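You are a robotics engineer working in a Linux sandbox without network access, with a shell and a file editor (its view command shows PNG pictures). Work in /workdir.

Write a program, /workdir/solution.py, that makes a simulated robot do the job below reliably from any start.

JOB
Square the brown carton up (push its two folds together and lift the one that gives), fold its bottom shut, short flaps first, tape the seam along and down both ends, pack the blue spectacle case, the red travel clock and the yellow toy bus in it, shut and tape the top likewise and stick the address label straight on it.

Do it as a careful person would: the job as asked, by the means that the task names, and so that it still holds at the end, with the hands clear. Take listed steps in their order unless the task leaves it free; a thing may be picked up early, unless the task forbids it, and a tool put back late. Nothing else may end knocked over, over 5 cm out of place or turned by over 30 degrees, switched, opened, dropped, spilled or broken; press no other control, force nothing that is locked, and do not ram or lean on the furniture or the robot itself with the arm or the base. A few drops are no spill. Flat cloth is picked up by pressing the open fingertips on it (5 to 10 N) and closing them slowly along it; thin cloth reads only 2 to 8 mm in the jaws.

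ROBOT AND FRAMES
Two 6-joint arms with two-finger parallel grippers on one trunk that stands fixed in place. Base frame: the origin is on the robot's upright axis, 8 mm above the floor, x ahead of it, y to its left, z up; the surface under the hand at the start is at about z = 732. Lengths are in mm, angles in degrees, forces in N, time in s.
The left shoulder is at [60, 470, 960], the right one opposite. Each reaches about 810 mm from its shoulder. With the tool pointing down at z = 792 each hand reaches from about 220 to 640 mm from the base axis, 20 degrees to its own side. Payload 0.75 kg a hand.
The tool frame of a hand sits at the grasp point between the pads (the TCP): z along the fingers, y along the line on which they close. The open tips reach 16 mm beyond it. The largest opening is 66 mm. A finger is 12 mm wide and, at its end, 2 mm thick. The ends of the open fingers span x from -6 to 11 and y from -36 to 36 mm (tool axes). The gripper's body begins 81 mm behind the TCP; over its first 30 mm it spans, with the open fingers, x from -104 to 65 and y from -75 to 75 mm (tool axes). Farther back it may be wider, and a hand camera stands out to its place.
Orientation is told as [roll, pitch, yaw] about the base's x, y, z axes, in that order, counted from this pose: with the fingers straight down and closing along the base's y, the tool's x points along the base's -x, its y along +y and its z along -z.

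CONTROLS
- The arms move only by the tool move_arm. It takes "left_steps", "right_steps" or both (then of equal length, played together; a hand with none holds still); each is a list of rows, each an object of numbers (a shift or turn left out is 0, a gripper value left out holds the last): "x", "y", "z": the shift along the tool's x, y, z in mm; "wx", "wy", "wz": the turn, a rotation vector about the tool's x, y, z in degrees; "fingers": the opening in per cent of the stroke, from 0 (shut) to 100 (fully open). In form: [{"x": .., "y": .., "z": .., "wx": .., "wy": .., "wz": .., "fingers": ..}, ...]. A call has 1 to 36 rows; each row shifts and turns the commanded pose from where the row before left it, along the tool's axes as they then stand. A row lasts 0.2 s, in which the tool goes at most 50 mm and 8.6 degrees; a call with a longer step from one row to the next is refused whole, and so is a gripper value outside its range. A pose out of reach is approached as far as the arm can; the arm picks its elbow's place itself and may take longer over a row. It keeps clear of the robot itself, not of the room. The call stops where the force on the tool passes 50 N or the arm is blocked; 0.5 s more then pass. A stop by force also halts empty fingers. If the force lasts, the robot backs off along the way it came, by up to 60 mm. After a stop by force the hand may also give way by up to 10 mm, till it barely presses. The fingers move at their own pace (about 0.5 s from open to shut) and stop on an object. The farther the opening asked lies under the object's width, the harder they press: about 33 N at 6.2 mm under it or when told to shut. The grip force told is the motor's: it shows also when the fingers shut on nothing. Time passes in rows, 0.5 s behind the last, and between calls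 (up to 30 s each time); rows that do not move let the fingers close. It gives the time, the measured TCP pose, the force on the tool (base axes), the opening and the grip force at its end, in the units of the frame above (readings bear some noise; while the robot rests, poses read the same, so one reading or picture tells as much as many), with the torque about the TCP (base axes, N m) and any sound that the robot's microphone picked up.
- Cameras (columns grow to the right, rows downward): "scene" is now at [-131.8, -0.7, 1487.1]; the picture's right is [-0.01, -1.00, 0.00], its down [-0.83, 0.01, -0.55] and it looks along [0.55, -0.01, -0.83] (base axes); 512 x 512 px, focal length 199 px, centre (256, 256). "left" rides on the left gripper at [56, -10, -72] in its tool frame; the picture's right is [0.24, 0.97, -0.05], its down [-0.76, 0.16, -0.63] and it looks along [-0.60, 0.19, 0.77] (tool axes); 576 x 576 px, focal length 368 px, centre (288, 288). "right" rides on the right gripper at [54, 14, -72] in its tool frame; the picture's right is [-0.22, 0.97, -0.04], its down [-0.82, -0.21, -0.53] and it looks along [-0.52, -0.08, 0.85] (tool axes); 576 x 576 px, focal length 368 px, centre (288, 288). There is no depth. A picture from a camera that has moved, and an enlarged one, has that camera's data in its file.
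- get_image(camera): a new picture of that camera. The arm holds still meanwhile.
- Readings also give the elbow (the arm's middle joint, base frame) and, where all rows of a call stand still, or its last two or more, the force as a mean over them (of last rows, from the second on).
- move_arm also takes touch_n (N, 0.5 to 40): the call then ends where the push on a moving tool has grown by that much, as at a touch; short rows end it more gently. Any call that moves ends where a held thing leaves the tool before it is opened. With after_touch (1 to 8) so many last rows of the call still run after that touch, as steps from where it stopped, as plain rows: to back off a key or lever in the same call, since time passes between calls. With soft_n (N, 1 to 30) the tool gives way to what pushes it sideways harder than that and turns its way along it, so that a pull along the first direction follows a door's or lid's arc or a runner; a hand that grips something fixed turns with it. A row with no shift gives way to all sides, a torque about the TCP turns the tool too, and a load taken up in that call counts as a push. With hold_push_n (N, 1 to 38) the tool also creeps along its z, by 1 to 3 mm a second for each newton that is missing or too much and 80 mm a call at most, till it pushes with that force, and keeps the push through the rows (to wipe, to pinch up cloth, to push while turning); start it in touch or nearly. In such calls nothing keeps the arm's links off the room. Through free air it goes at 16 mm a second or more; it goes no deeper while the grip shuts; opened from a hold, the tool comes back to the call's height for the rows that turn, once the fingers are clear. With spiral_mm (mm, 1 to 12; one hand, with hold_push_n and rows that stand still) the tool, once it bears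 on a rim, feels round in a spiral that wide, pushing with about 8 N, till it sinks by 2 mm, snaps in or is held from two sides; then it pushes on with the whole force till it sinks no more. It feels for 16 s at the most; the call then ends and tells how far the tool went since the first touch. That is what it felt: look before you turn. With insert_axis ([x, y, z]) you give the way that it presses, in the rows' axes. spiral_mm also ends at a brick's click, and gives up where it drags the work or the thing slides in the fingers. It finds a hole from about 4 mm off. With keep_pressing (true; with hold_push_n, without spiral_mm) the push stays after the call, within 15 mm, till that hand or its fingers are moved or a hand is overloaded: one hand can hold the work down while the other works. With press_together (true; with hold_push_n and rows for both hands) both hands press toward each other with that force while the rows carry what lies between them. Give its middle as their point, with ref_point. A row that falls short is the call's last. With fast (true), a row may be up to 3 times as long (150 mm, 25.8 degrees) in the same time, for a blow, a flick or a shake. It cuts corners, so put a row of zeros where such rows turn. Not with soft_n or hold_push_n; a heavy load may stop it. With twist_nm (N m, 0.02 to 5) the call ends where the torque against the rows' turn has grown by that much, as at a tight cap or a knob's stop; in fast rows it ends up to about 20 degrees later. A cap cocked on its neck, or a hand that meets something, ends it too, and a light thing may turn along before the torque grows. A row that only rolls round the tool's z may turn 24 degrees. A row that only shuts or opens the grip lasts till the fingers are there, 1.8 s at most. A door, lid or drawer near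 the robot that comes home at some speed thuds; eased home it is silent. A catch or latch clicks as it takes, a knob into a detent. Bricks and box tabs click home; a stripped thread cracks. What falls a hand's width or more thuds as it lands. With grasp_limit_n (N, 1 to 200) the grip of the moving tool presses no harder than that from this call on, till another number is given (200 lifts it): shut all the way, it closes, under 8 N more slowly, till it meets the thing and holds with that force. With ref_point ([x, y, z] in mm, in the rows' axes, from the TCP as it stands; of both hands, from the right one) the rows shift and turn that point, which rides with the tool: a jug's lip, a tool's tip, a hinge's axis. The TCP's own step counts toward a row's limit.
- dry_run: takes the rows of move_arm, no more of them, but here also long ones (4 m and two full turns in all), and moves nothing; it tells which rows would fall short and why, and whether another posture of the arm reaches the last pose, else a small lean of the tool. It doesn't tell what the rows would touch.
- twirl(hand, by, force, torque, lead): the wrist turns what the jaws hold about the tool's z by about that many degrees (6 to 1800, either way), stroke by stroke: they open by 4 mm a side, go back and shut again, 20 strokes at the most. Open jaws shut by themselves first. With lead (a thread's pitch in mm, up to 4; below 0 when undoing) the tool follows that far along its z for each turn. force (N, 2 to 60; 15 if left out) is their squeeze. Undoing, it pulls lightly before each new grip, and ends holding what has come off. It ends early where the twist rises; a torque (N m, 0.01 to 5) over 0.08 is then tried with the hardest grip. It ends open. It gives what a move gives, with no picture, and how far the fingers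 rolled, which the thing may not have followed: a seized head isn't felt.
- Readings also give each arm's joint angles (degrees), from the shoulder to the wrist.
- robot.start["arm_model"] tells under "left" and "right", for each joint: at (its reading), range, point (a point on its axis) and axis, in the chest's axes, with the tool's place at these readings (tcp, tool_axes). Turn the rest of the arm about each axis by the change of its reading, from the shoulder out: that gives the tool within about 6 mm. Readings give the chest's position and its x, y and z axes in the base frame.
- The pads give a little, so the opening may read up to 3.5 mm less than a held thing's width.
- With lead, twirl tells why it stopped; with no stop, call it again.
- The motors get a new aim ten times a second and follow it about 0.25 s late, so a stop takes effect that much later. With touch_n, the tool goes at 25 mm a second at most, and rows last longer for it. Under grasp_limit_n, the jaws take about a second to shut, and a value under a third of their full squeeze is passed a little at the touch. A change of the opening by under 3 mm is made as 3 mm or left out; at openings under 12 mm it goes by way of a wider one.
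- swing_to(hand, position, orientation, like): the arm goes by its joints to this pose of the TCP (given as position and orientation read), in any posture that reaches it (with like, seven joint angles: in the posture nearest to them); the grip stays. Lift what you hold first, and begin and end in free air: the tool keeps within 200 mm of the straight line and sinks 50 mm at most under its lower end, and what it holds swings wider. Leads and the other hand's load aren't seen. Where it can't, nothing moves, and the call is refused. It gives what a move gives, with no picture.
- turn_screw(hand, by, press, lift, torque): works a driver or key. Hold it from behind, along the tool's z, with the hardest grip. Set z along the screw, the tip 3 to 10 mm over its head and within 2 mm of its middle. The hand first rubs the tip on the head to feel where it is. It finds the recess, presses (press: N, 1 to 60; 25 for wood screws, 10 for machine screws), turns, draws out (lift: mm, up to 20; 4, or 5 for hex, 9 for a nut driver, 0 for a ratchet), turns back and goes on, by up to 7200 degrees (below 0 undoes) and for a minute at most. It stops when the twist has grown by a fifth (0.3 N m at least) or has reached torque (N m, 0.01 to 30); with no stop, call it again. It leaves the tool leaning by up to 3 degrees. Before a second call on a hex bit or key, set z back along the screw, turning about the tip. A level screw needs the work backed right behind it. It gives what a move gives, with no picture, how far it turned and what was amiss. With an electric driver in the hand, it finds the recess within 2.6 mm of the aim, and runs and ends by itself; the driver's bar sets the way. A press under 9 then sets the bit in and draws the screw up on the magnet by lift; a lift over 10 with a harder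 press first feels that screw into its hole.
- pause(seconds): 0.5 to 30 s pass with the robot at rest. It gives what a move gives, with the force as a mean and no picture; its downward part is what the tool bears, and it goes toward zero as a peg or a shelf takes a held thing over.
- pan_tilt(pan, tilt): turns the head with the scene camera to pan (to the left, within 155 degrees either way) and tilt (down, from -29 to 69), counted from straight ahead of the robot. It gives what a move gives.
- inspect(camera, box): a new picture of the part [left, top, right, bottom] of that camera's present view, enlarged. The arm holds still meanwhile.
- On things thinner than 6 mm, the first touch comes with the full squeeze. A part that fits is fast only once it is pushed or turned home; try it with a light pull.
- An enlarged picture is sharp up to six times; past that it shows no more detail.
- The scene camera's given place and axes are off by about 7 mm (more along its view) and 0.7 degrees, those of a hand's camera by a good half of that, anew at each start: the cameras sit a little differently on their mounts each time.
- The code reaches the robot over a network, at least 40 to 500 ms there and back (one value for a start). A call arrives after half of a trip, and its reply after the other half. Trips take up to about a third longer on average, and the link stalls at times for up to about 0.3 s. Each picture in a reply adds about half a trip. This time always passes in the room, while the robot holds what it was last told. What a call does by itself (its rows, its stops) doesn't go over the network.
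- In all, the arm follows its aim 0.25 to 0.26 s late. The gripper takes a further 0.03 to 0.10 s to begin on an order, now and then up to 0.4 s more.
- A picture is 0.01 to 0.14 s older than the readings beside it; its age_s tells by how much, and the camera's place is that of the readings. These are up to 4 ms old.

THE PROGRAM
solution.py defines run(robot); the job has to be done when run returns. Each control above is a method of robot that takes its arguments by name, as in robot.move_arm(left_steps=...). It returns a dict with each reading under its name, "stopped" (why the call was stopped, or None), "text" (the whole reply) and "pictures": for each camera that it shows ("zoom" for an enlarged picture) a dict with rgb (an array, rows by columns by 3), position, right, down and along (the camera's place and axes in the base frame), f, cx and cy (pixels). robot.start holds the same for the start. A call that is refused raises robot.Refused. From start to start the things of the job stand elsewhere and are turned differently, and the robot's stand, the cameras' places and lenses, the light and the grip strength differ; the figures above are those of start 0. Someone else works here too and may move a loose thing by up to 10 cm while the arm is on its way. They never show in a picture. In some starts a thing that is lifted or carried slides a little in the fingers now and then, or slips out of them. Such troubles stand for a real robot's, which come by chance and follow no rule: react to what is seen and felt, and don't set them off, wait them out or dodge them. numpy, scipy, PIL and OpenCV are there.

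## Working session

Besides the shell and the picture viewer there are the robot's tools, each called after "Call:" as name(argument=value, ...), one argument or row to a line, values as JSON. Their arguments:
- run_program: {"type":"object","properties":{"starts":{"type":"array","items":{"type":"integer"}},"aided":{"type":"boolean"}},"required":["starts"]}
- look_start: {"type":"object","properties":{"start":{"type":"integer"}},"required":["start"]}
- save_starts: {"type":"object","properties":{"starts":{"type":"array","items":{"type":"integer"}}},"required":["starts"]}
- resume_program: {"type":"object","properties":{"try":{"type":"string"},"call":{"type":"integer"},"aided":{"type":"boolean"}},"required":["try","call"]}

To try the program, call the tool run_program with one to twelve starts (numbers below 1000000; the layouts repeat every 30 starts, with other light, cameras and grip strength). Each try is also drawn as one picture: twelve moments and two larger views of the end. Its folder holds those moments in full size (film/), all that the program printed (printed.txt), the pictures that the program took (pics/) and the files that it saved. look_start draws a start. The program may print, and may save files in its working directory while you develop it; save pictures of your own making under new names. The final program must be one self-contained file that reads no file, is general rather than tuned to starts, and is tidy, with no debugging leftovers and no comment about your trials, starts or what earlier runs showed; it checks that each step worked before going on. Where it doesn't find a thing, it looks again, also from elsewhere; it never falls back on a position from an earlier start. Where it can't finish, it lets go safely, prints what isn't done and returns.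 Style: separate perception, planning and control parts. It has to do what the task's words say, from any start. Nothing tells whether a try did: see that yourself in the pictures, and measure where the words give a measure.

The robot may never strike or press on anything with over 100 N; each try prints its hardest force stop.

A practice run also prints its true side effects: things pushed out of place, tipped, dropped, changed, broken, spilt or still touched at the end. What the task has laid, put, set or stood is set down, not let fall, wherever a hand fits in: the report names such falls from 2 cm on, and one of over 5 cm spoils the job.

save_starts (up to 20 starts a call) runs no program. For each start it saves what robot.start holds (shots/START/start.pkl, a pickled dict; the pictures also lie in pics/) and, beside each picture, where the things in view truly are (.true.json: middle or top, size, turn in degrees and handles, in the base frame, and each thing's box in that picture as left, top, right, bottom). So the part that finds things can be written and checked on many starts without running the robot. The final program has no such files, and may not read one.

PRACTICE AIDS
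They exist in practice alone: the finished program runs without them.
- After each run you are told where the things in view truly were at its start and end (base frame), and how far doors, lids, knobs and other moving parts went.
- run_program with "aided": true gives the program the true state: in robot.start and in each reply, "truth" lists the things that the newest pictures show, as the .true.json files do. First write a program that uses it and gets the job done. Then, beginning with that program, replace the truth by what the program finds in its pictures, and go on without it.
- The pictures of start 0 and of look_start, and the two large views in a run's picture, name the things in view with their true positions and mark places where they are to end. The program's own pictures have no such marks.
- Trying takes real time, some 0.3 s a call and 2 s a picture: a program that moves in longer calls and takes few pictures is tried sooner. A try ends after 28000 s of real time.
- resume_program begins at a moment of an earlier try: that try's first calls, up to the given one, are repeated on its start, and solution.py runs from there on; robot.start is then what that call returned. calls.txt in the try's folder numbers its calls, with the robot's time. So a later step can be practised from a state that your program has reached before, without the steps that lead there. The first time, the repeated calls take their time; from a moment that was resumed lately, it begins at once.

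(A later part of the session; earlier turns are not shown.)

```bash
cd /workdir && cat > dev/ident2.py <<'EOF'
import sys; sys.path.insert(0,'/workdir/dev')
from ident import *
from scipy.optimize import least_squares
np.set_printoptions(precision=1,suppress=True,linewidth=200)
rec=json.load(open('runs/030_start15/rec.json'))
for h in SIDE:
    D=[r for r in rec if r['h']==h]; print(h,len(D))
    P=np.array([r['position'] for r in D]); R=np.array([R_from_rpy(r['orientation']) for r in D]); T=np.array([r['t']['centre'] for r in D]); Q=[six(r['joint angles']) for r in D]
    J=np.array([jac(h,q) for q in Q])[:,:3]*1000*np.pi/180
    y=(T-P).ravel()
    for name,A in (('tool',R),('tool+base',np.concatenate([R,np.tile(np.eye(3),(len(D),1,1))],2)),('tool+joints',np.concatenate([R,J[:,:,:5]],2))):
        A=A.reshape(len(y),-1); x=np.linalg.lstsq(A,y,rcond=None)[0]; e=(y-A@x).reshape(-1,3); print(name,np.round(x,2).tolist(),'rms',e.std(0),'max',np.abs(e).max())
    def res(x):
        o=[]
        for r,Rr in zip(D,R):
            M=Rr@from_rotvec(x[:3])@R0; o.append(np.degrees(np.arccos(M[2,2]))-r['t']['tilt']); o.append((np.degrees(np.arctan2(M[1,0],M[0,0]))-r['t']['yaw']+90)%180-90)
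        return np.array(o)
    for R0 in (DOWN,):
        s=least_squares(res,[0,24 if h=='left' else 0,0],loss='soft_l1'); print('ori',s.x,s.fun[::2],s.fun[1::2])
L=[json.loads(l) for l in open('runs/030_start15/log.jsonl')]
for h,Qp in (('right',[470,-200,0]),('left',[330,60,0])):
    rad=unit((Qp-shoulder(h))*[1,1,0]); E=np.column_stack([rad,np.cross(up,rad),up]); last=None
    for r in L:
        if r['h']==h and r['position'][2]<800 and r['gripper_width']<3 and h=='right':
            q=six(r['joint angles']); qc=ik(h,np.array(r['cp']),np.array(r['cR']),q); qm=ik(h,np.array(r['position']),R_from_rpy(r['orientation']),q)
            print(r['t'],(np.array(r['cp'])-r['position'])@E,r['force']@E,np.round(qc-qm,2).tolist(),(jac(h,q).T@np.r_[r['force'],r['torque']]))
EOF
python3 dev/ident2.py
```

```text
left 22
tool [4.53, -0.28, 6.1] rms [2.2 2.7 3.5] max 7.387457866304203
tool+base [4.67, 1.09, 3.86, -0.72, -2.32, -2.28] rms [2.  2.6 3.3] max 7.313344210391373
tool+joints [3.97, 0.3, 4.73, 0.72, 0.21, 0.05, -2.52, -0.09] rms [0.3 0.6 0.8] max 1.7331537803491068
ori [14.5 14.2 -2.1] [-0.9 -2.2  0.4  0.4  2.9  1.1 -2.4 -1.   2.5 -0.7  0.9  0.6  1.3  0.8 -0.  -1.4 -0.4  0.4  1.4 -0.5 -0.7 -1. ] [ 1.3  0.7 -0.4  0.2 -1.2 -0.9  0.6 -0.9 -0.3  0.4  1.7  1.6 -0.9  1.6 -1.3  0.9  1.  -1.1  0.9 -0.3 -2.  -0.5]
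right 22
tool [-3.33, -3.05, 5.93] rms [2.7 3.1 3.9] max 9.899387833607364
tool+base [-4.6, 0.01, 6.34, 0.2, -6.08, -0.65] rms [2.1 3.1 3.2] max 7.807053013996271
tool+joints [-4.17, 0.12, 5.65, -1.05, -0.34, 0.47, 2.29, 0.19] rms [0.9 0.7 0.4] max 1.9903613963753264
ori [1.5 0.2 0.2] [ 0.8  0.7  0.2 -2.6  1.1 -0.8  2.4  1.7  0.4 -2.3 -1.5 -2.6  0.1  1.5  1.  -0.9  1.   0.1 -0.9  2.1  1.8 -3.1] [-1.1 -0.6  0.5  0.1  0.9  0.6 -0.4  0.6  0.2 -0.8  1.4 -1.4  0.3  0.3  0.5 -0.5  0.5  0.8  0.9 -0.  -0.6 -1.3]
113.0 [ 2.3 -0.2  4.2] [ 1.  -0.1  0.8] [-0.12, -0.42, -0.11, 0.63, -0.08, -0.66] [-0.  -0.5 -0.6 -0.  -0.2 -0. ]
114.6 [2.5 0.1 3.9] [0.2 0.5 0.8] [-0.08, -0.37, -0.13, 0.63, -0.1, -0.64] [ 0.3 -0.4 -0.2  0.  -0.  -0. ]
116.3 [ 2.   0.2 -2.4] [-8.5 -0.7 15.5] [-0.13, 0.48, -0.11, 1.12, -0.88, -1.24] [-0.3 -5.6 -0.4 -0.1  0.7 -0. ]
117.8 [ 1.8  0.3 -7.2] [-16.6  -0.8  25.4] [-0.12, 1.17, -0.19, 1.11, -1.39, -1.22] [-0.4 -8.5  0.5 -0.1  1.7  0. ]
119.3 [  1.6   0.4 -12. ] [-24.4  -0.6  38.7] [-0.1, 1.89, -0.38, 1.12, -1.72, -1.21] [ -0.2 -13.2   0.4  -0.1   2.4  -0.1]
122.2 [-0.1 10.3 -0.1] [-1.7 -1.6  1.2] [1.23, 0.03, -0.03, -0.1, 0.01, 0.69] [-0.8 -0.3  0.4 -0.1  0.2 -0. ]
123.8 [-0.3 14.   0. ] [-1.6 -2.1  0.8] [1.66, 0.0, 0.03, -0.09, -0.13, 0.89] [-1.  -0.1  0.5 -0.2  0.3 -0. ]
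125.5 [0.1 1.8 0.1] [-1.3  0.4  0.2] [0.23, -0.02, 0.04, -0.17, -0.12, 0.29] [0.2 0.1 0.5 0.  0.2 0. ]
127.2 [-0.1 -0.  -0.1] [-0.6  0.6  0.9] [-0.0, -0.02, 0.12, -0.01, -0.19, 0.0] [ 0.3 -0.3 -0.   0.1  0.   0. ]
128.9 [ 0.   0.  -0.2] [-1.7  0.5  0.3] [0.0, 0.01, 0.07, 0.01, -0.18, -0.0] [0.2 0.2 0.6 0.1 0.3 0. ]
130.6 [ 0.6  0.3 -0.3] [-1.7 -0.6  0.5] [0.1, 0.09, -0.06, -0.39, -0.14, 0.45] [-0.3  0.1  0.5 -0.   0.3  0. ]
132.3 [0.4 5.4 0.1] [-1.4  0.8  0.7] [0.7, -0.02, 0.08, -0.42, -0.27, 0.77] [ 0.4 -0.1  0.4  0.   0.2 -0. ]
133.9 [0.1 9.  0. ] [-0.7 -0.9  2. ] [1.11, -0.04, 0.15, -0.28, -0.31, 0.74] [-0.4 -0.8 -0.2 -0.1 -0.  -0. ]
135.4 [ 0.9  5.7 -0.8] [-3.2 -0.4  0.6] [0.7, 0.21, -0.17, -0.25, -0.14, 0.71] [-0.2  0.3  1.1 -0.   0.5 -0. ]
136.8 [ 2.   5.6 -0.5] [-1.6 -0.4  0.6] [0.69, 0.27, -0.35, -0.23, -0.12, 0.67] [-0.2 -0.   0.4 -0.   0.2 -0. ]
138.3 [-3.   5.6 -0.1] [ 0.4 -0.7  0.5] [0.7, -0.36, 0.78, -0.26, -0.42, 0.7] [-0.3 -0.3 -0.3 -0.1 -0.1 -0. ]
139.8 [-5.8  5.6 -0.1] [4.1 0.1 0.7] [0.7, -0.59, 1.07, -0.26, 0.02, 0.7] [ 0.1 -1.2 -1.9 -0.  -0.9 -0. ]
141.3 [-6.2  5.5  0.2] [4.2 0.1 0. ] [0.68, -0.68, 1.17, -0.25, 0.01, 0.69] [ 0.1 -0.8 -1.7 -0.  -0.8 -0. ]
142.8 [-5.8  5.3  0.1] [5.  0.7 1.1] [0.68, -0.6, 1.05, -0.25, 0.06, 0.68] [ 0.4 -1.5 -2.4  0.  -1.   0. ]
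144.3 [-0.2  5.5  0.1] [-0.4  0.8  1.2] [0.67, -0.04, 0.05, -0.12, -0.01, 0.46] [ 0.4 -0.6 -0.2  0.  -0.1 -0. ]
145.7 [ 1.6  5.4 -0.9] [-1.8 -0.   1.8] [0.66, 0.3, -0.32, -0.1, -0.07, 0.43] [-0.  -0.6  0.2  0.   0.2  0. ]
150.8 [ 1.5  5.4 -1. ] [-2.6 -0.3  0.6] [0.65, 0.3, -0.31, -0.09, -0.09, 0.41] [-0.2  0.1  0.8 -0.   0.4 -0. ]
152.3 [3.5 5.6 4.7] [-0.  -0.2 -1. ] [0.68, -0.41, -0.23, -0.12, -0.16, 0.47] [-0.1  0.5  0.3  0.   0.1  0. ]
153.7 [ 5.5  5.4 10.1] [ 0.2 -0.2 -1.2] [0.65, -1.05, -0.29, -0.09, 0.04, 0.41] [-0.1  0.5  0.2 -0.   0.   0. ]
155.2 [ 5.2  5.3 10.5] [-0.7 -0.9 -1.6] [0.65, -1.15, -0.17, -0.08, -0.08, 0.4] [-0.4  0.9  0.7 -0.1  0.2 -0. ]
156.7 [5.  5.4 9.7] [-0.4 -0.  -0.1] [0.66, -1.0, -0.26, -0.09, -0.04, 0.42] [ 0.   0.1  0.1  0.   0.  -0. ]
```

```bash
cd /workdir; ls; ls dev runs; cat dev/base.py
```

```text
dev
pics
runs
shots
solution.py
start0
tmp
dev:
base.py
e1.py
e10.py
e11.py
e12.py
e2.py
e3.py
e4.py
e5.py
e6.py
e7.py
e8.py
e9.py
fake.py
ident.py
ident2.py
kin0.py
lib0.py
maps.py
mont.py

runs:
003_start10
004_start10
005_start10
006_start10
007_start0
008_start2
009_start2
010_start2
011_start2
012_start2
013_start2
014_start2
015_start10
016_start10
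017_start2
018_start2
019_start2
020_start2
021_start2
022_start2
023_start2
024_start2
025_start2
026_start2
027_start2
028_start2
029_start2
030_start15
import numpy as np, json, pickle
from PIL import Image
from scipy.spatial.transform import Rotation as Rot

DOWN = np.diag([-1.0, 1.0, -1.0])
def R_from_rpy(rpy): return Rot.from_euler('xyz', rpy, degrees=True).as_matrix() @ DOWN
def rpy_from_R(R): return Rot.from_matrix(R @ DOWN.T).as_euler('xyz', degrees=True)
def unit(v):
    v = np.asarray(v, float); return v / np.linalg.norm(v)
def rot(axis, deg): return Rot.from_rotvec(unit(axis) * np.radians(deg)).as_matrix()
def frame(z, y=None, x=None):
    z = unit(z)
    if y is not None:
        x = unit(np.cross(y, z))
    else:
        x = unit(np.asarray(x, float) - np.dot(x, z) * z)
    return np.column_stack([x, np.cross(z, x), z])
def project(p, P):
    d = np.asarray(P, float) - p['position']
    z = d @ p['along']
    return np.stack([p['cx'] + p['f'] * (d @ p['right']) / z, p['cy'] + p['f'] * (d @ p['down']) / z], -1)
def truth(r):
    t = r.get('truth') or []
    return {x['name']: x for x in (t['things'] if isinstance(t, dict) else t)}
def sv(r, n):
    for k, p in r['pictures'].items():
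        Image.fromarray(p['rgb']).save(f'{n}.png')
        pickle.dump(p, open(f'{n}.pkl', 'wb'))
        return p
def zoom(robot, pic, P, half_mm, name, cam='scene'):
    c = project(pic, P); h = half_mm * pic['f'] / ((np.asarray(P) - pic['position']) @ pic['along'])
    n = pic['rgb'].shape[0]
    box = [int(max(0, c[0]-h)), int(max(0, c[1]-h)), int(min(n, c[0]+h)), int(min(n, c[1]+h))]
    r = robot.inspect(camera=cam, box=box)
    p = sv(r, name); print(name, box, p['rgb'].shape, p['f'], p['cx'], p['cy'], p['along'])
    return r
def back(p,uv,P0,n=(0,0,1)):
    uv=np.asarray(uv,float); n=np.asarray(n,float)
    if np.isscalar(P0): P0=np.array([0,0,P0])
    d=p['along']+(uv[...,:1]-p['cx'])/p['f']*p['right']+(uv[...,1:]-p['cy'])/p['f']*p['down']
    return p['position']+d*(((P0-p['position'])@n)/(d@n))[...,None]
SIDE = {'left': 1.0, 'right': -1.0}
UPPER, FORE, HAND, CRANK = 305.9, 300.0, 199.7, 11.31
LIMITS = np.array([[-175, 175], [-104, 70], [2, 178], [-175, 175], [-105, 126], [-175, 175]], float)
def Rx(a): c, s = np.cos(np.radians(a)), np.sin(np.radians(a)); return np.array([[1, 0, 0], [0, c, -s], [0, s, c]])
def Ry(a): c, s = np.cos(np.radians(a)), np.sin(np.radians(a)); return np.array([[c, 0, s], [0, 1, 0], [-s, 0, c]])
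def Rz(a): c, s = np.cos(np.radians(a)), np.sin(np.radians(a)); return np.array([[c, -s, 0], [s, c, 0], [0, 0, 1]])
def shoulder(h): return np.array([60.0, 470.0 * SIDE[h], 960.0])
def fk(h, q, full=False):
    s = -SIDE[h]
    R1 = Rz(s * q[0])
    el = shoulder(h) + R1 @ Ry(q[1] + CRANK)[:, 2] * UPPER
    R3 = R1 @ Ry(q[1] + q[2])
    wr = el + R3[:, 2] * FORE
    R = R3 @ Rz(s * q[3]) @ Ry(q[4]) @ Rz(s * q[5])
    p = wr + R[:, 2] * HAND
    return (p, R, el, wr) if full else (p, R)
def ik_all(h, p, R):
    s = -SIDE[h]
    w = np.asarray(p) - R[:, 2] * HAND - shoulder(h)
    d = np.linalg.norm(w)
    if d >= UPPER + FORE or d < 60: return []
    a1 = np.degrees(np.arctan2(w[1], w[0]))
    lean = np.degrees(np.arctan2(np.hypot(w[0], w[1]), w[2]))
    up = lean - np.degrees(np.arccos((UPPER**2 + d*d - FORE**2) / (2*UPPER*d)))
    fo = lean + np.degrees(np.arccos((FORE**2 + d*d - UPPER**2) / (2*FORE*d)))
    M = (Rz(a1) @ Ry(fo)).T @ R
    out = []
    for sg in (1, -1):
        b = sg * np.degrees(np.arccos(np.clip(M[2, 2], -1, 1)))
        a = np.degrees(np.arctan2(sg*M[1, 2], sg*M[0, 2]))
        c = np.degrees(np.arctan2(sg*M[2, 1], -sg*M[2, 0]))
        out.append(np.array([s*a1, up - CRANK, fo - up + CRANK, s*a, b, s*c]))
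    return out
def margin(q): return float(np.min(np.minimum(q - LIMITS[:, 0], LIMITS[:, 1] - q)))
def ik(h, p, R, near=None):
    c = [q for q in ik_all(h, p, R) if margin(q) > 0]
    if not c: return None
    return c[0] if near is None else min(c, key=lambda q: np.abs(q - near).sum())
def six(q7): return np.array(q7, float)[[0, 1, 3, 4, 5, 6]]
def seven(q): return [float(v) for v in (q[0], q[1], 0, q[2], q[3], q[4], q[5])]
def rotvec(R): return Rot.from_matrix(R).as_rotvec(degrees=True)
def from_rotvec(v): return Rot.from_rotvec(v, degrees=True).as_matrix()
def f1(v): return np.round(np.asarray(v, float), 1).tolist()

class Bot:
    def __init__(s, robot):
        s.robot = robot; s.r = robot.start; s.T = truth(robot.start)
        s.cmd = {h: s.meas(h) for h in SIDE}
        s.n = 0
    def take(s, r):
        if 'left_position' in r: s.r = r
        s.T.update(truth(r)); return r
    def meas(s, h): return np.array(s.r[h + '_position']), R_from_rpy(s.r[h + '_orientation'])
    def q(s, h): return six(s.r[h + '_joint angles'])
    def force(s, h): return np.array(s.r[h + '_force'])
    def swing(s, h, p, R, near=None):
        q = ik(h, p, R, near)
        kw = {} if q is None else {'like': seven(q)}
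        r = s.take(s.robot.swing_to(hand=h, position=[float(v) for v in p], orientation=[float(v) for v in rpy_from_R(R)], **kw))
        s.cmd[h] = (np.array(p, float), R)
        if r['stopped']: print('SWING STOPPED', r['stopped'])
        return r
    def move(s, left=None, right=None, step=30, turn=7, hold=0, **kw):
        """waypoints: (p, R, fingers) any may be None; both lists same length"""
        W = {h: (w if isinstance(w, list) else [w]) for h, w in (('left', left), ('right', right)) if w is not None}
        rows = {h: [] for h in W}; poses = {h: [] for h in W}
        cur = {h: s.cmd[h] for h in W}
        for i in range(max(len(w) for w in W.values())):
            tg = {}; n = 1
            for h in W:
                w = W[h][min(i, len(W[h]) - 1)]; w = tuple(w) + (None,) * (3 - len(w))
                p = cur[h][0] if w[0] is None else np.array(w[0], float); R = cur[h][1] if w[1] is None else w[1]
                rv = rotvec(cur[h][1].T @ R); tg[h] = (p, rv, w[2])
                n = max(n, int(np.ceil(max(np.linalg.norm(p - cur[h][0]) / step, np.linalg.norm(rv) / turn) - 1e-6)))
            for h in W:
                p0, R0 = cur[h]; p, rv, g = tg[h]
                for k in range(1, n + 1):
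                    pk, Rk = p0 + (p - p0) * k / n, R0 @ from_rotvec(rv * k / n)
                    d = cur[h][1].T @ (pk - cur[h][0]); row = dict(zip(('x', 'y', 'z', 'wx', 'wy', 'wz'), map(float, [*d, *(rv / n)])))
                    if g is not None: row['fingers'] = float(np.clip(g / 0.66, 0, 100))
                    rows[h].append(row); cur[h] = (pk, Rk); poses[h].append(cur[h])
        for h in W:
            rows[h] += [{'x': 0.0}] * hold; poses[h] += [cur[h]] * hold
        N = len(next(iter(rows.values())))
        for a in range(0, N, 36):
            before = {h: (s.cmd[h][0] - s.meas(h)[0], s.cmd[h][1] @ s.meas(h)[1].T) for h in W}
            r = s.take(s.robot.move_arm(**{h + '_steps': rows[h][a:a + 36] for h in W}, **kw))
            extra = [l for l in r['text'].split('\n') if not any(l.startswith(x) for x in ('clock', 'left_', 'right_', 'chest', 'head', 'left joints', 'right joints', 'stops so far', 'stopped in'))]
            if extra or r['stopped']: print('   >>', (r['stopped'] or '')[:60], extra)
            if r['stopped']:
                if 'measured one' in r['stopped']:
                    for h in SIDE: s.cmd[h] = s.meas(h)
                else:
                    import re
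                    k = a + int(re.search(r'row (\d+)', r['stopped']).group(1)) - 1
                    for h in W:
                        A = s.cmd[h] if k == a else poses[h][k - 1]; B = poses[h][k]; d = B[0] - A[0]
                        t = (s.meas(h)[0] - A[0]) @ d / max(d @ d, 1e-9)
                        s.cmd[h] = (A[0] + t * d, B[1])
                return r
            for h in W: s.cmd[h] = poses[h][min(a + 35, N - 1)]
        with open('log.jsonl','a') as f:
            for h in SIDE: f.write(json.dumps({'h':h,'t':s.r['clock'],'cp':s.cmd[h][0].tolist(),'cR':s.cmd[h][1].tolist(),**{k[len(h)+1:]:v for k,v in s.r.items() if k.startswith(h+'_')}})+'\n')
        return r
    def go(s, h, p=None, R=None, g=None, **kw): return s.move(**{h: (p, R, g)}, **kw)
    def by(s, h, d, **kw): return s.go(h, s.cmd[h][0] + np.array(d, float), **kw)
    def grip(s, h, g, **kw): return s.go(h, g=g, hold=1, **kw)
    def settle(s, h, p, R, n=2):
        for _ in range(n):
            mp, mR = s.meas(h)
            s.go(h, s.cmd[h][0] + np.asarray(p) - mp, R @ mR.T @ s.cmd[h][1])
    def press(s, h, F, d=(0,0,-1), most=60, k=1.5):
        d = unit(d); gone = 0
        while gone < most:
            f = -s.force(h) @ d
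            if f > F - 1: break
            st = float(np.clip((F - f) / k, 2, 10)); gone += st
            s.by(h, d * st, hold=2)
        print('press', h, gone, f1(s.force(h)), f1(s.meas(h)[0]))
    def st(s, h, tag=''):
        mp, mR = s.meas(h)
        print(f"{tag:10s} t={s.r['clock']} {h[0]} p={f1(mp)} lag={f1(mp - s.cmd[h][0])} rlag={f1(rotvec(mR @ s.cmd[h][1].T))} F={s.r[h+'_force']} w={s.r[h+'_gripper_width']}/{s.r[h+'_gripper_force']} q={np.round(s.q(h)).astype(int).tolist()}")
    def snap(s, cam, name):
        r = s.take(s.robot.get_image(camera=cam)); p = sv(r, name)
        if cam == 'scene': s.scene = p
        else: pickle.dump({**p, 'r': {k: v for k, v in s.r.items() if k not in ('pictures',)}}, open(f'{name}.pkl', 'wb'))
        return p
    def zoom(s, P, half, name):
        pic = s.scene
        c = project(pic, P); hh = half * pic['f'] / ((np.asarray(P) - pic['position']) @ pic['along'])
        box = [int(max(0, c[0]-hh)), int(max(0, c[1]-hh)), int(min(512, c[0]+hh)), int(min(512, c[1]+hh))]
        return sv(s.take(s.robot.inspect(camera='scene', box=box)), name)
up=np.array([0,0,1.])
def cs(a): return np.cos(np.radians(a))
def sn(a): return np.sin(np.radians(a))
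def tcp(tip,R): return tip-16*R[:,2]
def short(n): return ''.join(w[0] for w in n.split()[2:])
def cart(b):
    c=b.T['brown carton']
    return f"{ {short(n):t['now'] for n,t in b.T.items() if 'now' in t and abs(t['now'])>0.5 and short(n) not in ('lw','rw')} } {c['centre']} {c['yaw']} {c['tilt']}"
```

```bash
cd /workdir; cat dev/e11.py; cat dev/e3.py; cat dev/fake.py; cat dev/mont.py
```

```text
def run(robot):
    b=Bot(robot); z0=731
    b.snap('scene','s0'); b.snap('left','l0'); b.snap('right','r0')
    def state(tag,z=True):
        b.snap('left',tag+'l'); b.snap('right',tag+'r')
        if z: b.zoom([400,-160,z0+170],200,tag)
        print(tag,[b.T[f'brown carton {n} bottom flap']['now'] for n in ('left','right','back','front')],b.T['brown carton back wall']['now'],np.round((b.T['brown carton']['centre']-C)@E+[0,72,50]),*[b.T['brown carton'][k] for k in ('yaw','tilt')],*[np.round(b.force(h)@E) for h in SIDE],*[np.round((b.cmd[h][0]-b.meas(h)[0])@E) for h in SIDE])
    C=(np.array(b.T['brown carton']['centre'])+b.T['brown carton back wall']['centre'])/2; C[2]=z0+171
    E=Rz(b.T['brown carton']['yaw'])
    F={'left':E,'right':E@Rz(180)}
    def at(h,tip,roll=0,w=66,which=-1,yaw=0.12,lean=55):
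        # local: x inward along the seam, y toward own long flap; which: -1 inner finger tip, 0 middle, 1 outer
        R=frame([sn(lean),-yaw,-cs(lean)],x=[0,0,-1]); R=rot(R[:,2],roll)@R
        yy=R[:,1]*np.sign(R[1,1])
        p=np.array(tip,float)-which*yy*(w/2+1)-16*R[:,2]
        return (C+F[h]@p,F[h]@R,w)
    b.by('right',[20,-60,20])
    for h in ('right','left'):
        A=at(h,[-150,0,125],0,66,0,0); b.swing(h,*A[:2])
    b.move(**{h:at(h,[-135,0,48],0,66,0,0) for h in SIDE})
    def path(**L):
        o={h:((b.cmd[h][0]-b.meas(h)[0])*[1,1,0]+up*np.clip((b.cmd[h][0]-b.meas(h)[0])[2],-4,12),b.cmd[h][1]@b.meas(h)[1].T) for h in SIDE}
        b.move(**{h:[(at(h,*a)[0]+o[h][0],o[h][1]@at(h,*a)[1],at(h,*a)[2]) for a in L[h]] for h in L},step=8,turn=5,hold=1)
    both=lambda L:path(left=L,right=L)
    both([([-130,0,48],0,66,0,0)])
    sarc=lambda th,y,r=48:[-105+r*sn(th)-6*cs(th),y,-3.5+r*cs(th)+8*sn(th)]
    both([(sarc(a,0),0,66,0,0) for a in (0,20,40,60,80,100,110)])
    both([(sarc(a,0),0,66,0,0) for a in (80,60,40)]+[([-135,0,50],0,66,0,0),([-135,34,50],)])
    both([(sarc(a,34),) for a in (35,60,80,104)]); state('b0',0)
    larc=lambda th,r=46:[-45,70-r*sn(th)+5*cs(th),r*cs(th)+8*sn(th)]
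    stop=([-58,75,-8],0,44,1)
    path(left=[stop],right=[([-58,36,-8],25,66,-1,0.12,49),([-58,32,-8],55,66,-1,0.12,43)]); state('b1')
    def act(th):
        o=np.array(larc(th,28+th/5)); lean=43+max(0,th-45)/4; roll=np.degrees(np.arcsin(min(0.9,(o[2]+8)/68/sn(lean)))); o[0]=-58+68*sn(roll)*cs(lean)
        return (o,roll,66,1,0.12,lean)
    for k,th in enumerate((25,40,55,70,85)):
        path(left=[stop],right=[act(th)]); state(f'c{k}',k%2==0)
    path(right=[([-58,30,5],-10,66,1),([-60,34,5],-22,66,1,0.3),([-60,34,5],-22,33,1,0.3),([-60,34,5],-22,0,1,0.3)])
    path(left=[([-58,85,-8],0,44,1),([-58,90,52],-20,66,1)]); state('d0')
    for k,th in enumerate((30,50,70,88)):
        path(left=[([-58,*larc(th,50-th/8)[1:]],-20,66,1)]); state(f'd{k+1}',0)
    path(left=[([-58,34,3],0,66,1,0)]); state('e0')
    b.by('right',[0,0,60]); state('e1')
def run(robot):
    b=Bot(robot)
    b.snap('scene','s0')
    g=b.T['red tape gun']; z0=g['foot_top_z'][0]; G=Rz(g['yaw']); gx,gy=G[:,0],G[:,1]
    H=np.array(g['handles'][0])+40*gx   # x=100 in gun frame
    R=frame(-up,x=-gx)
    RL=frame([0,-1,-1],y=[1,0,0]); 
    if RL[2,0]>0: RL=RL@Rz(180)
    L=np.array([420,-100,z0+11.])
    b.swing('right',H+120*up,R)
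    b.swing('left',tcp(L+100*up,RL),RL); b.go('left',tcp(L+25*up,RL),RL,60); b.settle('left',tcp(L+25*up,RL),RL); b.press('left',10)
    b.go('right',H+60*up,R,48); b.settle('right',H+60*up,R)
    b.by('right',-62*up,step=15); b.grip('right',0); b.st('right','grip')
    b.by('right',250*up,step=25); b.st('right','lift'); b.snap('right','r2')
    M=Ry(-46)@G.T@R; roller=np.array([193,-31,2.])
    def pose(P,pitch):
        # travel -x; pitch>0: handle leans in travel direction
        Gn=Ry(-pitch)@np.column_stack([[0,0,-1],[1,0,0],[0,-1,0]])
        return (np.array(P)-Gn@roller,Gn@M)
    def state(tag):
        b.snap('left',tag+'l'); g=b.T['red tape gun']; mp,mR=b.meas('right')
        print(tag,f1(mp+mR@M.T@roller),'F',f1(b.force('right')),f1(b.force('left')),b.r['right_gripper_width'],'c',np.round(M@mR.T@(g['centre']-mp)),[(n,t['centre'],t['size']) for n,t in b.T.items() if 'tape' in n and 'gun' not in n])
    Y=-190; tv=np.array([-1,0,0])
    b.swing('right',*pose([490,Y,z0+120],0)); b.move(right=pose([490,Y,z0+70],0)); b.settle('right',*pose([490,Y,z0+50],0)); state('a0')
    b.press('right',b.force('right')[2]+8); state('a1')
    for k in range(3):
        b.by('right',35*tv,step=8,hold=2); state(f'b{k}')
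    p,R=b.cmd['right']; P=p+R@M.T@roller
    b.move(right=pose(P+60*up,0),step=8,hold=2); state('c0')
    b.zoom(P,150,'c0')
    b.move(right=pose(P+140*up,0),step=8,hold=2); state('c1')
    b.zoom(P,150,'c1')
"""Offline reach check of solution.py: python3 dev/fake.py '<python expr of truth overrides>' start"""
import sys, runpy, os, copy
sys.path.insert(0,'/workdir/dev')
from base import *
class Fake:
    class Refused(Exception): pass
    def __init__(s,st,over):
        s.start=pickle.load(open(f'/workdir/shots/{st}/start.pkl','rb')); T={}
        for c in ['scene','left','right']:
            for t in json.load(open(f'/workdir/shots/{st}/pics/000_{c}.true.json'))['things']: T[t['name']]=t
        for k,v in over.items(): T.setdefault(k,{'name':k}).update(v)
        s.start['truth']=list(T.values()); s.n=0
        s.qq={h:six(s.start[h+'_joint angles']) for h in SIDE}; s.p={h:fk(h,s.qq[h]) for h in SIDE}
    def rep(s,cam=None):
        s.n+=1; r=dict(s.start); r['pictures']={cam:s.start['pictures'][cam]} if cam else {}
        for h in SIDE:
            r[h+'_position']=list(s.p[h][0]); r[h+'_orientation']=list(rpy_from_R(s.p[h][1])); r[h+'_joint angles']=seven(s.qq[h])
        return r
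    def put(s,h,p,R,near,jump):
        q=ik(h,p,R,near); s.p[h]=(np.array(p),R)
        import traceback
        ln=[f.lineno for f in traceback.extract_stack() if f.name=='run'][-1]
        if q is None: print('!! unreachable',s.n,'line',ln,h,f1(p),[np.round(x).tolist() for x in ik_all(h,p,R)],file=sys.stderr)
        else:
            if jump and np.abs(q-s.qq[h]).max()>35: print('!! jump',s.n,'line',ln,h,np.round(s.qq[h]),np.round(q),file=sys.stderr)
            s.qq[h]=q
    def swing_to(s,hand,position,orientation,like=None):
        s.put(hand,position,R_from_rpy(orientation),six(like) if like else s.qq[hand],False); return s.rep()
    def move_arm(s,**k):
        for h in SIDE:
            for r in k.get(h+'_steps',[]):
                p,R=s.p[h]; s.put(h,p+R@[r.get(a,0) for a in 'xyz'],R@from_rotvec([r.get('w'+a,0) for a in 'xyz']),s.qq[h],True)
        return s.rep()
    def get_image(s,camera): return s.rep(camera)
    def inspect(s,camera,box): return s.rep(camera)
    def pause(s,seconds): return s.rep()
os.makedirs('/workdir/tmp/fake',exist_ok=True); os.chdir('/workdir/tmp/fake')
sys.stdout=open(os.devnull,'w')
runpy.run_path('/workdir/solution.py')['run'](Fake(int(sys.argv[1]),eval(sys.argv[2]) if len(sys.argv)>2 else {}))
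import sys, os
from PIL import Image, ImageDraw
def mont(files, out, cols=3, size=512):
    ims=[]
    for f in files:
        im=Image.open(f).convert('RGB'); w,h=im.size; s=size/max(w,h)
        im=im.resize((int(w*s),int(h*s)),Image.LANCZOS)
        d=ImageDraw.Draw(im); t=os.path.basename(os.path.dirname(f))[-9:]+'/'+os.path.basename(f)[:-4]
        d.rectangle([0,0,6*len(t)+4,12],fill=(0,0,0)); d.text((2,0),t,fill=(255,255,0)); ims.append(im)
    rows=(len(ims)+cols-1)//cols
    hh=max(i.size[1] for i in ims)
    W=Image.new('RGB',(cols*size,rows*hh))
    for i,im in enumerate(ims): W.paste(im,((i%cols)*size,(i//cols)*hh))
    W.save(out)
if __name__=='__main__':
    mont(sys.argv[3:], '/workdir/tmp/m.png', int(sys.argv[1]), int(sys.argv[2]))
```

View /workdir/start0/pics/000_scene.png

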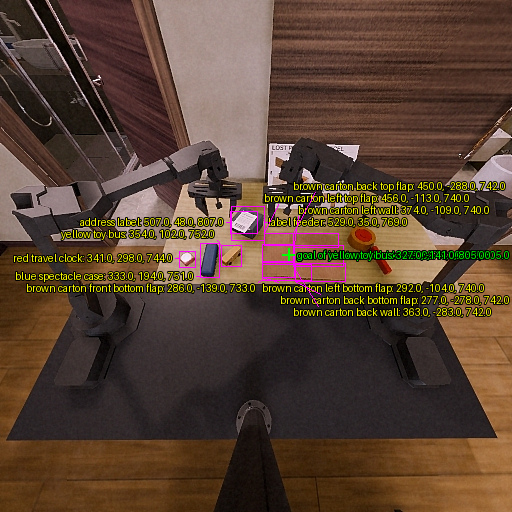

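```bash
cd /workdir; ls runs/028_start2 runs/028_start2/film; cat runs/028_start2/printed.txt | tail -30; cat shots/2/pics/000_scene.true.json | head -c 6000
```

```text
runs/028_start2:
b0l.pkl
b0l.png
b0r.pkl
b0r.png
b1.pkl
b1.png
b1l.pkl
b1l.png
b1r.pkl
b1r.png
c0.pkl
c0.png
c0l.pkl
c0l.png
c0r.pkl
c0r.png
c1l.pkl
c1l.png
c1r.pkl
c1r.png
c2.pkl
c2.png
c2l.pkl
c2l.png
c2r.pkl
c2r.png
c3l.pkl
c3l.png
c3r.pkl
c3r.png
c4.pkl
c4.png
c4l.pkl
c4l.png
c4r.pkl
c4r.png
calls.txt
d0.pkl
d0.png
d0l.pkl
d0l.png
d0r.pkl
d0r.png
d1l.pkl
d1l.png
d1r.pkl
d1r.png
d2l.pkl
d2l.png
d2r.pkl
d2r.png
d3l.pkl
d3l.png
d3r.pkl
d3r.png
d4l.pkl
d4l.png
d4r.pkl
d4r.png
e0.pkl
e0.png
e0l.pkl
e0l.png
e0r.pkl
e0r.png
e1.pkl
e1.png
e1l.pkl
e1l.png
e1r.pkl
e1r.png
film
film.png
l0.pkl
l0.png
pics
printed.txt
r0.pkl
r0.png
s0.pkl
s0.png
solution.py

runs/028_start2/film:
00_182s.png
01_183s.png
02_183s.png
03_193s.png
04_204s.png
05_217s.png
06_217s.png
07_230s.png
08_244s.png
09_258s.png
10_258s.png
11_263s.png
b0 [87.1, 93.3, -0.7, -1.5] 92.8 [-12.   6.   0.] -53.0 90 [-3. -1.  5.] [1. 0. 6.] [ 3. -1.  4.] [-3. -3. -3.]
b1 [104.3, 101.6, -0.1, 4.9] 92.8 [-11.  -3.   0.] -53.0 90 [ 1. -0.  3.] [ 1.  1. 16.] [-1. -2.  4.] [-2. -4. -9.]
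c0 [110.6, 100.9, -0.1, 16.6] 90.1 [-12.   0.  -1.] -56.0 90 [3. 1. 2.] [-1. -0. 19.] [-1. -2. 10.] [  3.  -5. -15.]
c1 [112.3, 100.9, -0.1, 14.7] 91.9 [-11.  10.   0.] -53.0 90 [4. 3. 2.] [-5. -7. 26.] [  1. -10.  17.] [  9.  -4. -22.]
c2 [111.6, 101.6, -0.1, 7.1] 92.8 [-2. 21.  0.] -48.0 91 [0. 4. 0.] [ -3. -14.  32.] [  2. -25.  23.] [  9.  -1. -26.]
c3 [110.7, 104.2, -0.1, 7.7] 92.9 [19. 31. -4.] -38.0 90 [-1.  5. -2.] [  0. -16.  33.] [  4. -38.  29.] [ -0.  -2. -29.]
c4 [112.2, 106.7, -0.1, 6.6] 92.9 [36. 38. -4.] -30.0 90 [-6.  7. -2.] [  4. -16.  34.] [  6. -45.  35.] [-15.  -3. -32.]
d0 [67.0, 115.3, -0.9, -0.6] 88.0 [ 0. 24. -3.] -48.0 80 [ 0.  5. -5.] [ 3. -6. 13.] [  2. -33.  44.] [-5.  1. -3.]
d1 [66.9, 115.6, -0.7, 3.4] 91.1 [-1. 21. -4.] -45.0 77 [-2. 10. -5.] [  4. -10.  11.] [  1. -54.  52.] [-5.  3. -2.]
d2 [67.0, 114.8, -0.0, 4.7] 91.3 [ 2. 19. -2.] -45.0 75 [-8. 15. -4.] [  8. -16.  13.] [ -4. -83.  45.] [-7.  5. -3.]
   >> stopped in row 4 (left hand): the arm was blocked; the comma []
d3 [66.9, 114.1, -0.0, 2.5] 89.7 [ 1. 22. -1.] -48.0 77 [-1.  1. -1.] [ 1. -2.  7.] [0. 0. 0.] [0. 0. 0.]
d4 [66.9, 113.3, -0.0, -0.4] 93.0 [-1. 19. -1.] -48.0 79 [-4.  7.  7.] [-0. -4.  8.] [ -9. -45. -26.] [ 3.  1. -2.]
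   >> stopped in row 9 (left hand): the arm was blocked; the comma []
e0 [83.6, 113.0, 1.5, -1.7] 92.6 [-1. 14. -1.] -48.0 81 [-1.  0.  4.] [1. 1. 3.] [0. 0. 0.] [0. 0. 0.]
e1 [107.5, 112.9, 1.5, -2.6] 92.5 [ 1.  8. 39.] -48.0 85 [2. 1. 6.] [-2.  0. -9.] [-1.  0. -6.] [-0.  5. 18.]
{"time_s": 0.0, "things": [{"name": "brown carton", "centre": [417.0, -183.0, 732.0], "size": [210.0, 101.0, 4.0], "yaw": -78.0, "tilt": 0, "foot_top_z": [731.0, 734.0]}, {"name": "blue spectacle case", "centre": [318.0, 267.0, 749.0], "size": [146.0, 53.0, 38.0], "yaw": 62.0, "tilt": 0, "foot_top_z": [731.0, 768.0], "box": [185, 273, 219, 299]}, {"name": "brown carton inside", "top": [374.0, -192.0, 804.0], "size": [198.0, 128.0], "yaw": -78.0}, {"name": "red travel clock", "centre": [546.0, 268.0, 744.0], "size": [57.0, 57.0, 27.0], "yaw": 137.0, "tilt": 0, "foot_top_z": [731.0, 757.0], "box": [205, 240, 221, 253]}, {"name": "yellow toy bus", "centre": [423.0, 77.0, 749.0], "size": [93.0, 39.0, 37.0], "yaw": -21.0, "tilt": 0, "foot_top_z": [731.0, 768.0], "box": [242, 257, 257, 278]}, {"name": "address label", "centre": [584.0, 51.0, 806.0], "size": [76.0, 114.0, 0.0], "yaw": -57.0, "tilt": 0, "foot_top_z": [805.0, 806.0], "box": [246, 224, 271, 244]}, {"name": "brown carton left bottom flap", "centre": [329.0, -166.0, 739.0], "handles": [[307.0, -193.0, 739.0]], "moves": "turns", "axis": [0.21, -0.98, 0.03], "pivot": [364.0, -158.0, 739.0], "now": 0.0, "shut_open": [90.0, 0.0], "box": [288, 281, 325, 301]}, {"name": "brown carton left wall", "centre": [410.0, -149.0, 739.0], "moves": "turns", "axis": [-0.98, -0.21, 0.0], "pivot": [425.0, -217.0, 739.0], "now": 2.0, "shut_open": [90.0, 0.0], "box": [283, 264, 320, 286]}, {"name": "brown carton front bottom flap", "centre": [333.0, -201.0, 732.0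], "handles": [[299.0, -173.0, 732.0]], "moves": "turns", "axis": [-0.21, 0.98, 0.0], "pivot": [368.0, -193.0, 732.0], "now": 0.0, "shut_open": [90.0, 0.0], "box": [289, 283, 341, 303]}, {"name": "brown carton left top flap", "centre": [491.0, -131.0, 739.0], "handles": [[517.0, -126.0, 739.0]], "moves": "turns", "axis": [-0.21, 0.98, -0.03], "pivot": [456.0, -139.0, 739.0], "now": 0.0, "shut_open": [90.0, 0.0], "box": [280, 252, 312, 268]}, {"name": "brown carton front top flap", "centre": [502.0, -165.0, 732.0], "handles": [[528.0, -159.0, 732.0]], "moves": "turns", "axis": [0.21, -0.98, 0.0], "pivot": [467.0, -172.0, 732.0], "now": 0.0, "shut_open": [90.0, 0.0]}, {"name": "brown carton back bottom flap", "centre": [362.0, -338.0, 741.0], "handles": [[342.0, -377.0, 741.0]], "moves": "turns", "axis": [0.21, -0.98, 0.0], "pivot": [397.0, -330.0, 741.0], "now": 0.0, "shut_open": [90.0, 0.0], "box": [321, 276, 375, 297]}, {"name": "brown carton back wall", "centre": [446.0, -320.0, 741.0], "moves": "turns", "axis": [-0.98, -0.21, 0.0], "pivot": [468.0, -422.0, 739.0], "now": 178.0, "shut_open": [90.0, 0.0], "box": [313, 258, 367, 283]}, {"name": "brown carton back top flap", "centre": [531.0, -302.0, 741.0], "handles": [[558.0, -296.0, 741.0]], "moves": "turns", "axis": [-0.21, 0.98, 0.0], "pivot": [496.0, -309.0, 741.0], "now": 0.0, "shut_open": [90.0, 0.0], "box": [309, 247, 356, 263]}, {"name": "label feeder", "centre": [606.0, 65.0, 768.0], "size": [120.0, 118.0, 75.0], "yaw": -57.0, "tilt": 0, "foot_top_z": [731.0, 806.0], "box": [240, 220, 271, 252]}]}
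```

```bash
cd /workdir; python3 dev/mont.py 3 512 runs/028_start2/b1.png runs/028_start2/c0.png runs/028_start2/film/03_193s.png runs/028_start2/b1l.png runs/028_start2/b1r.png runs/016_start10/c0.png; ls tmp; python3 -c "import mujoco; print(mujoco.__version__)"; nproc; pip list 2>/dev/null | head -50
```

```text
fake
m.png
m1.png
maps.png
starts0.png
starts1.png
starts2.png
3.10.0
2
```

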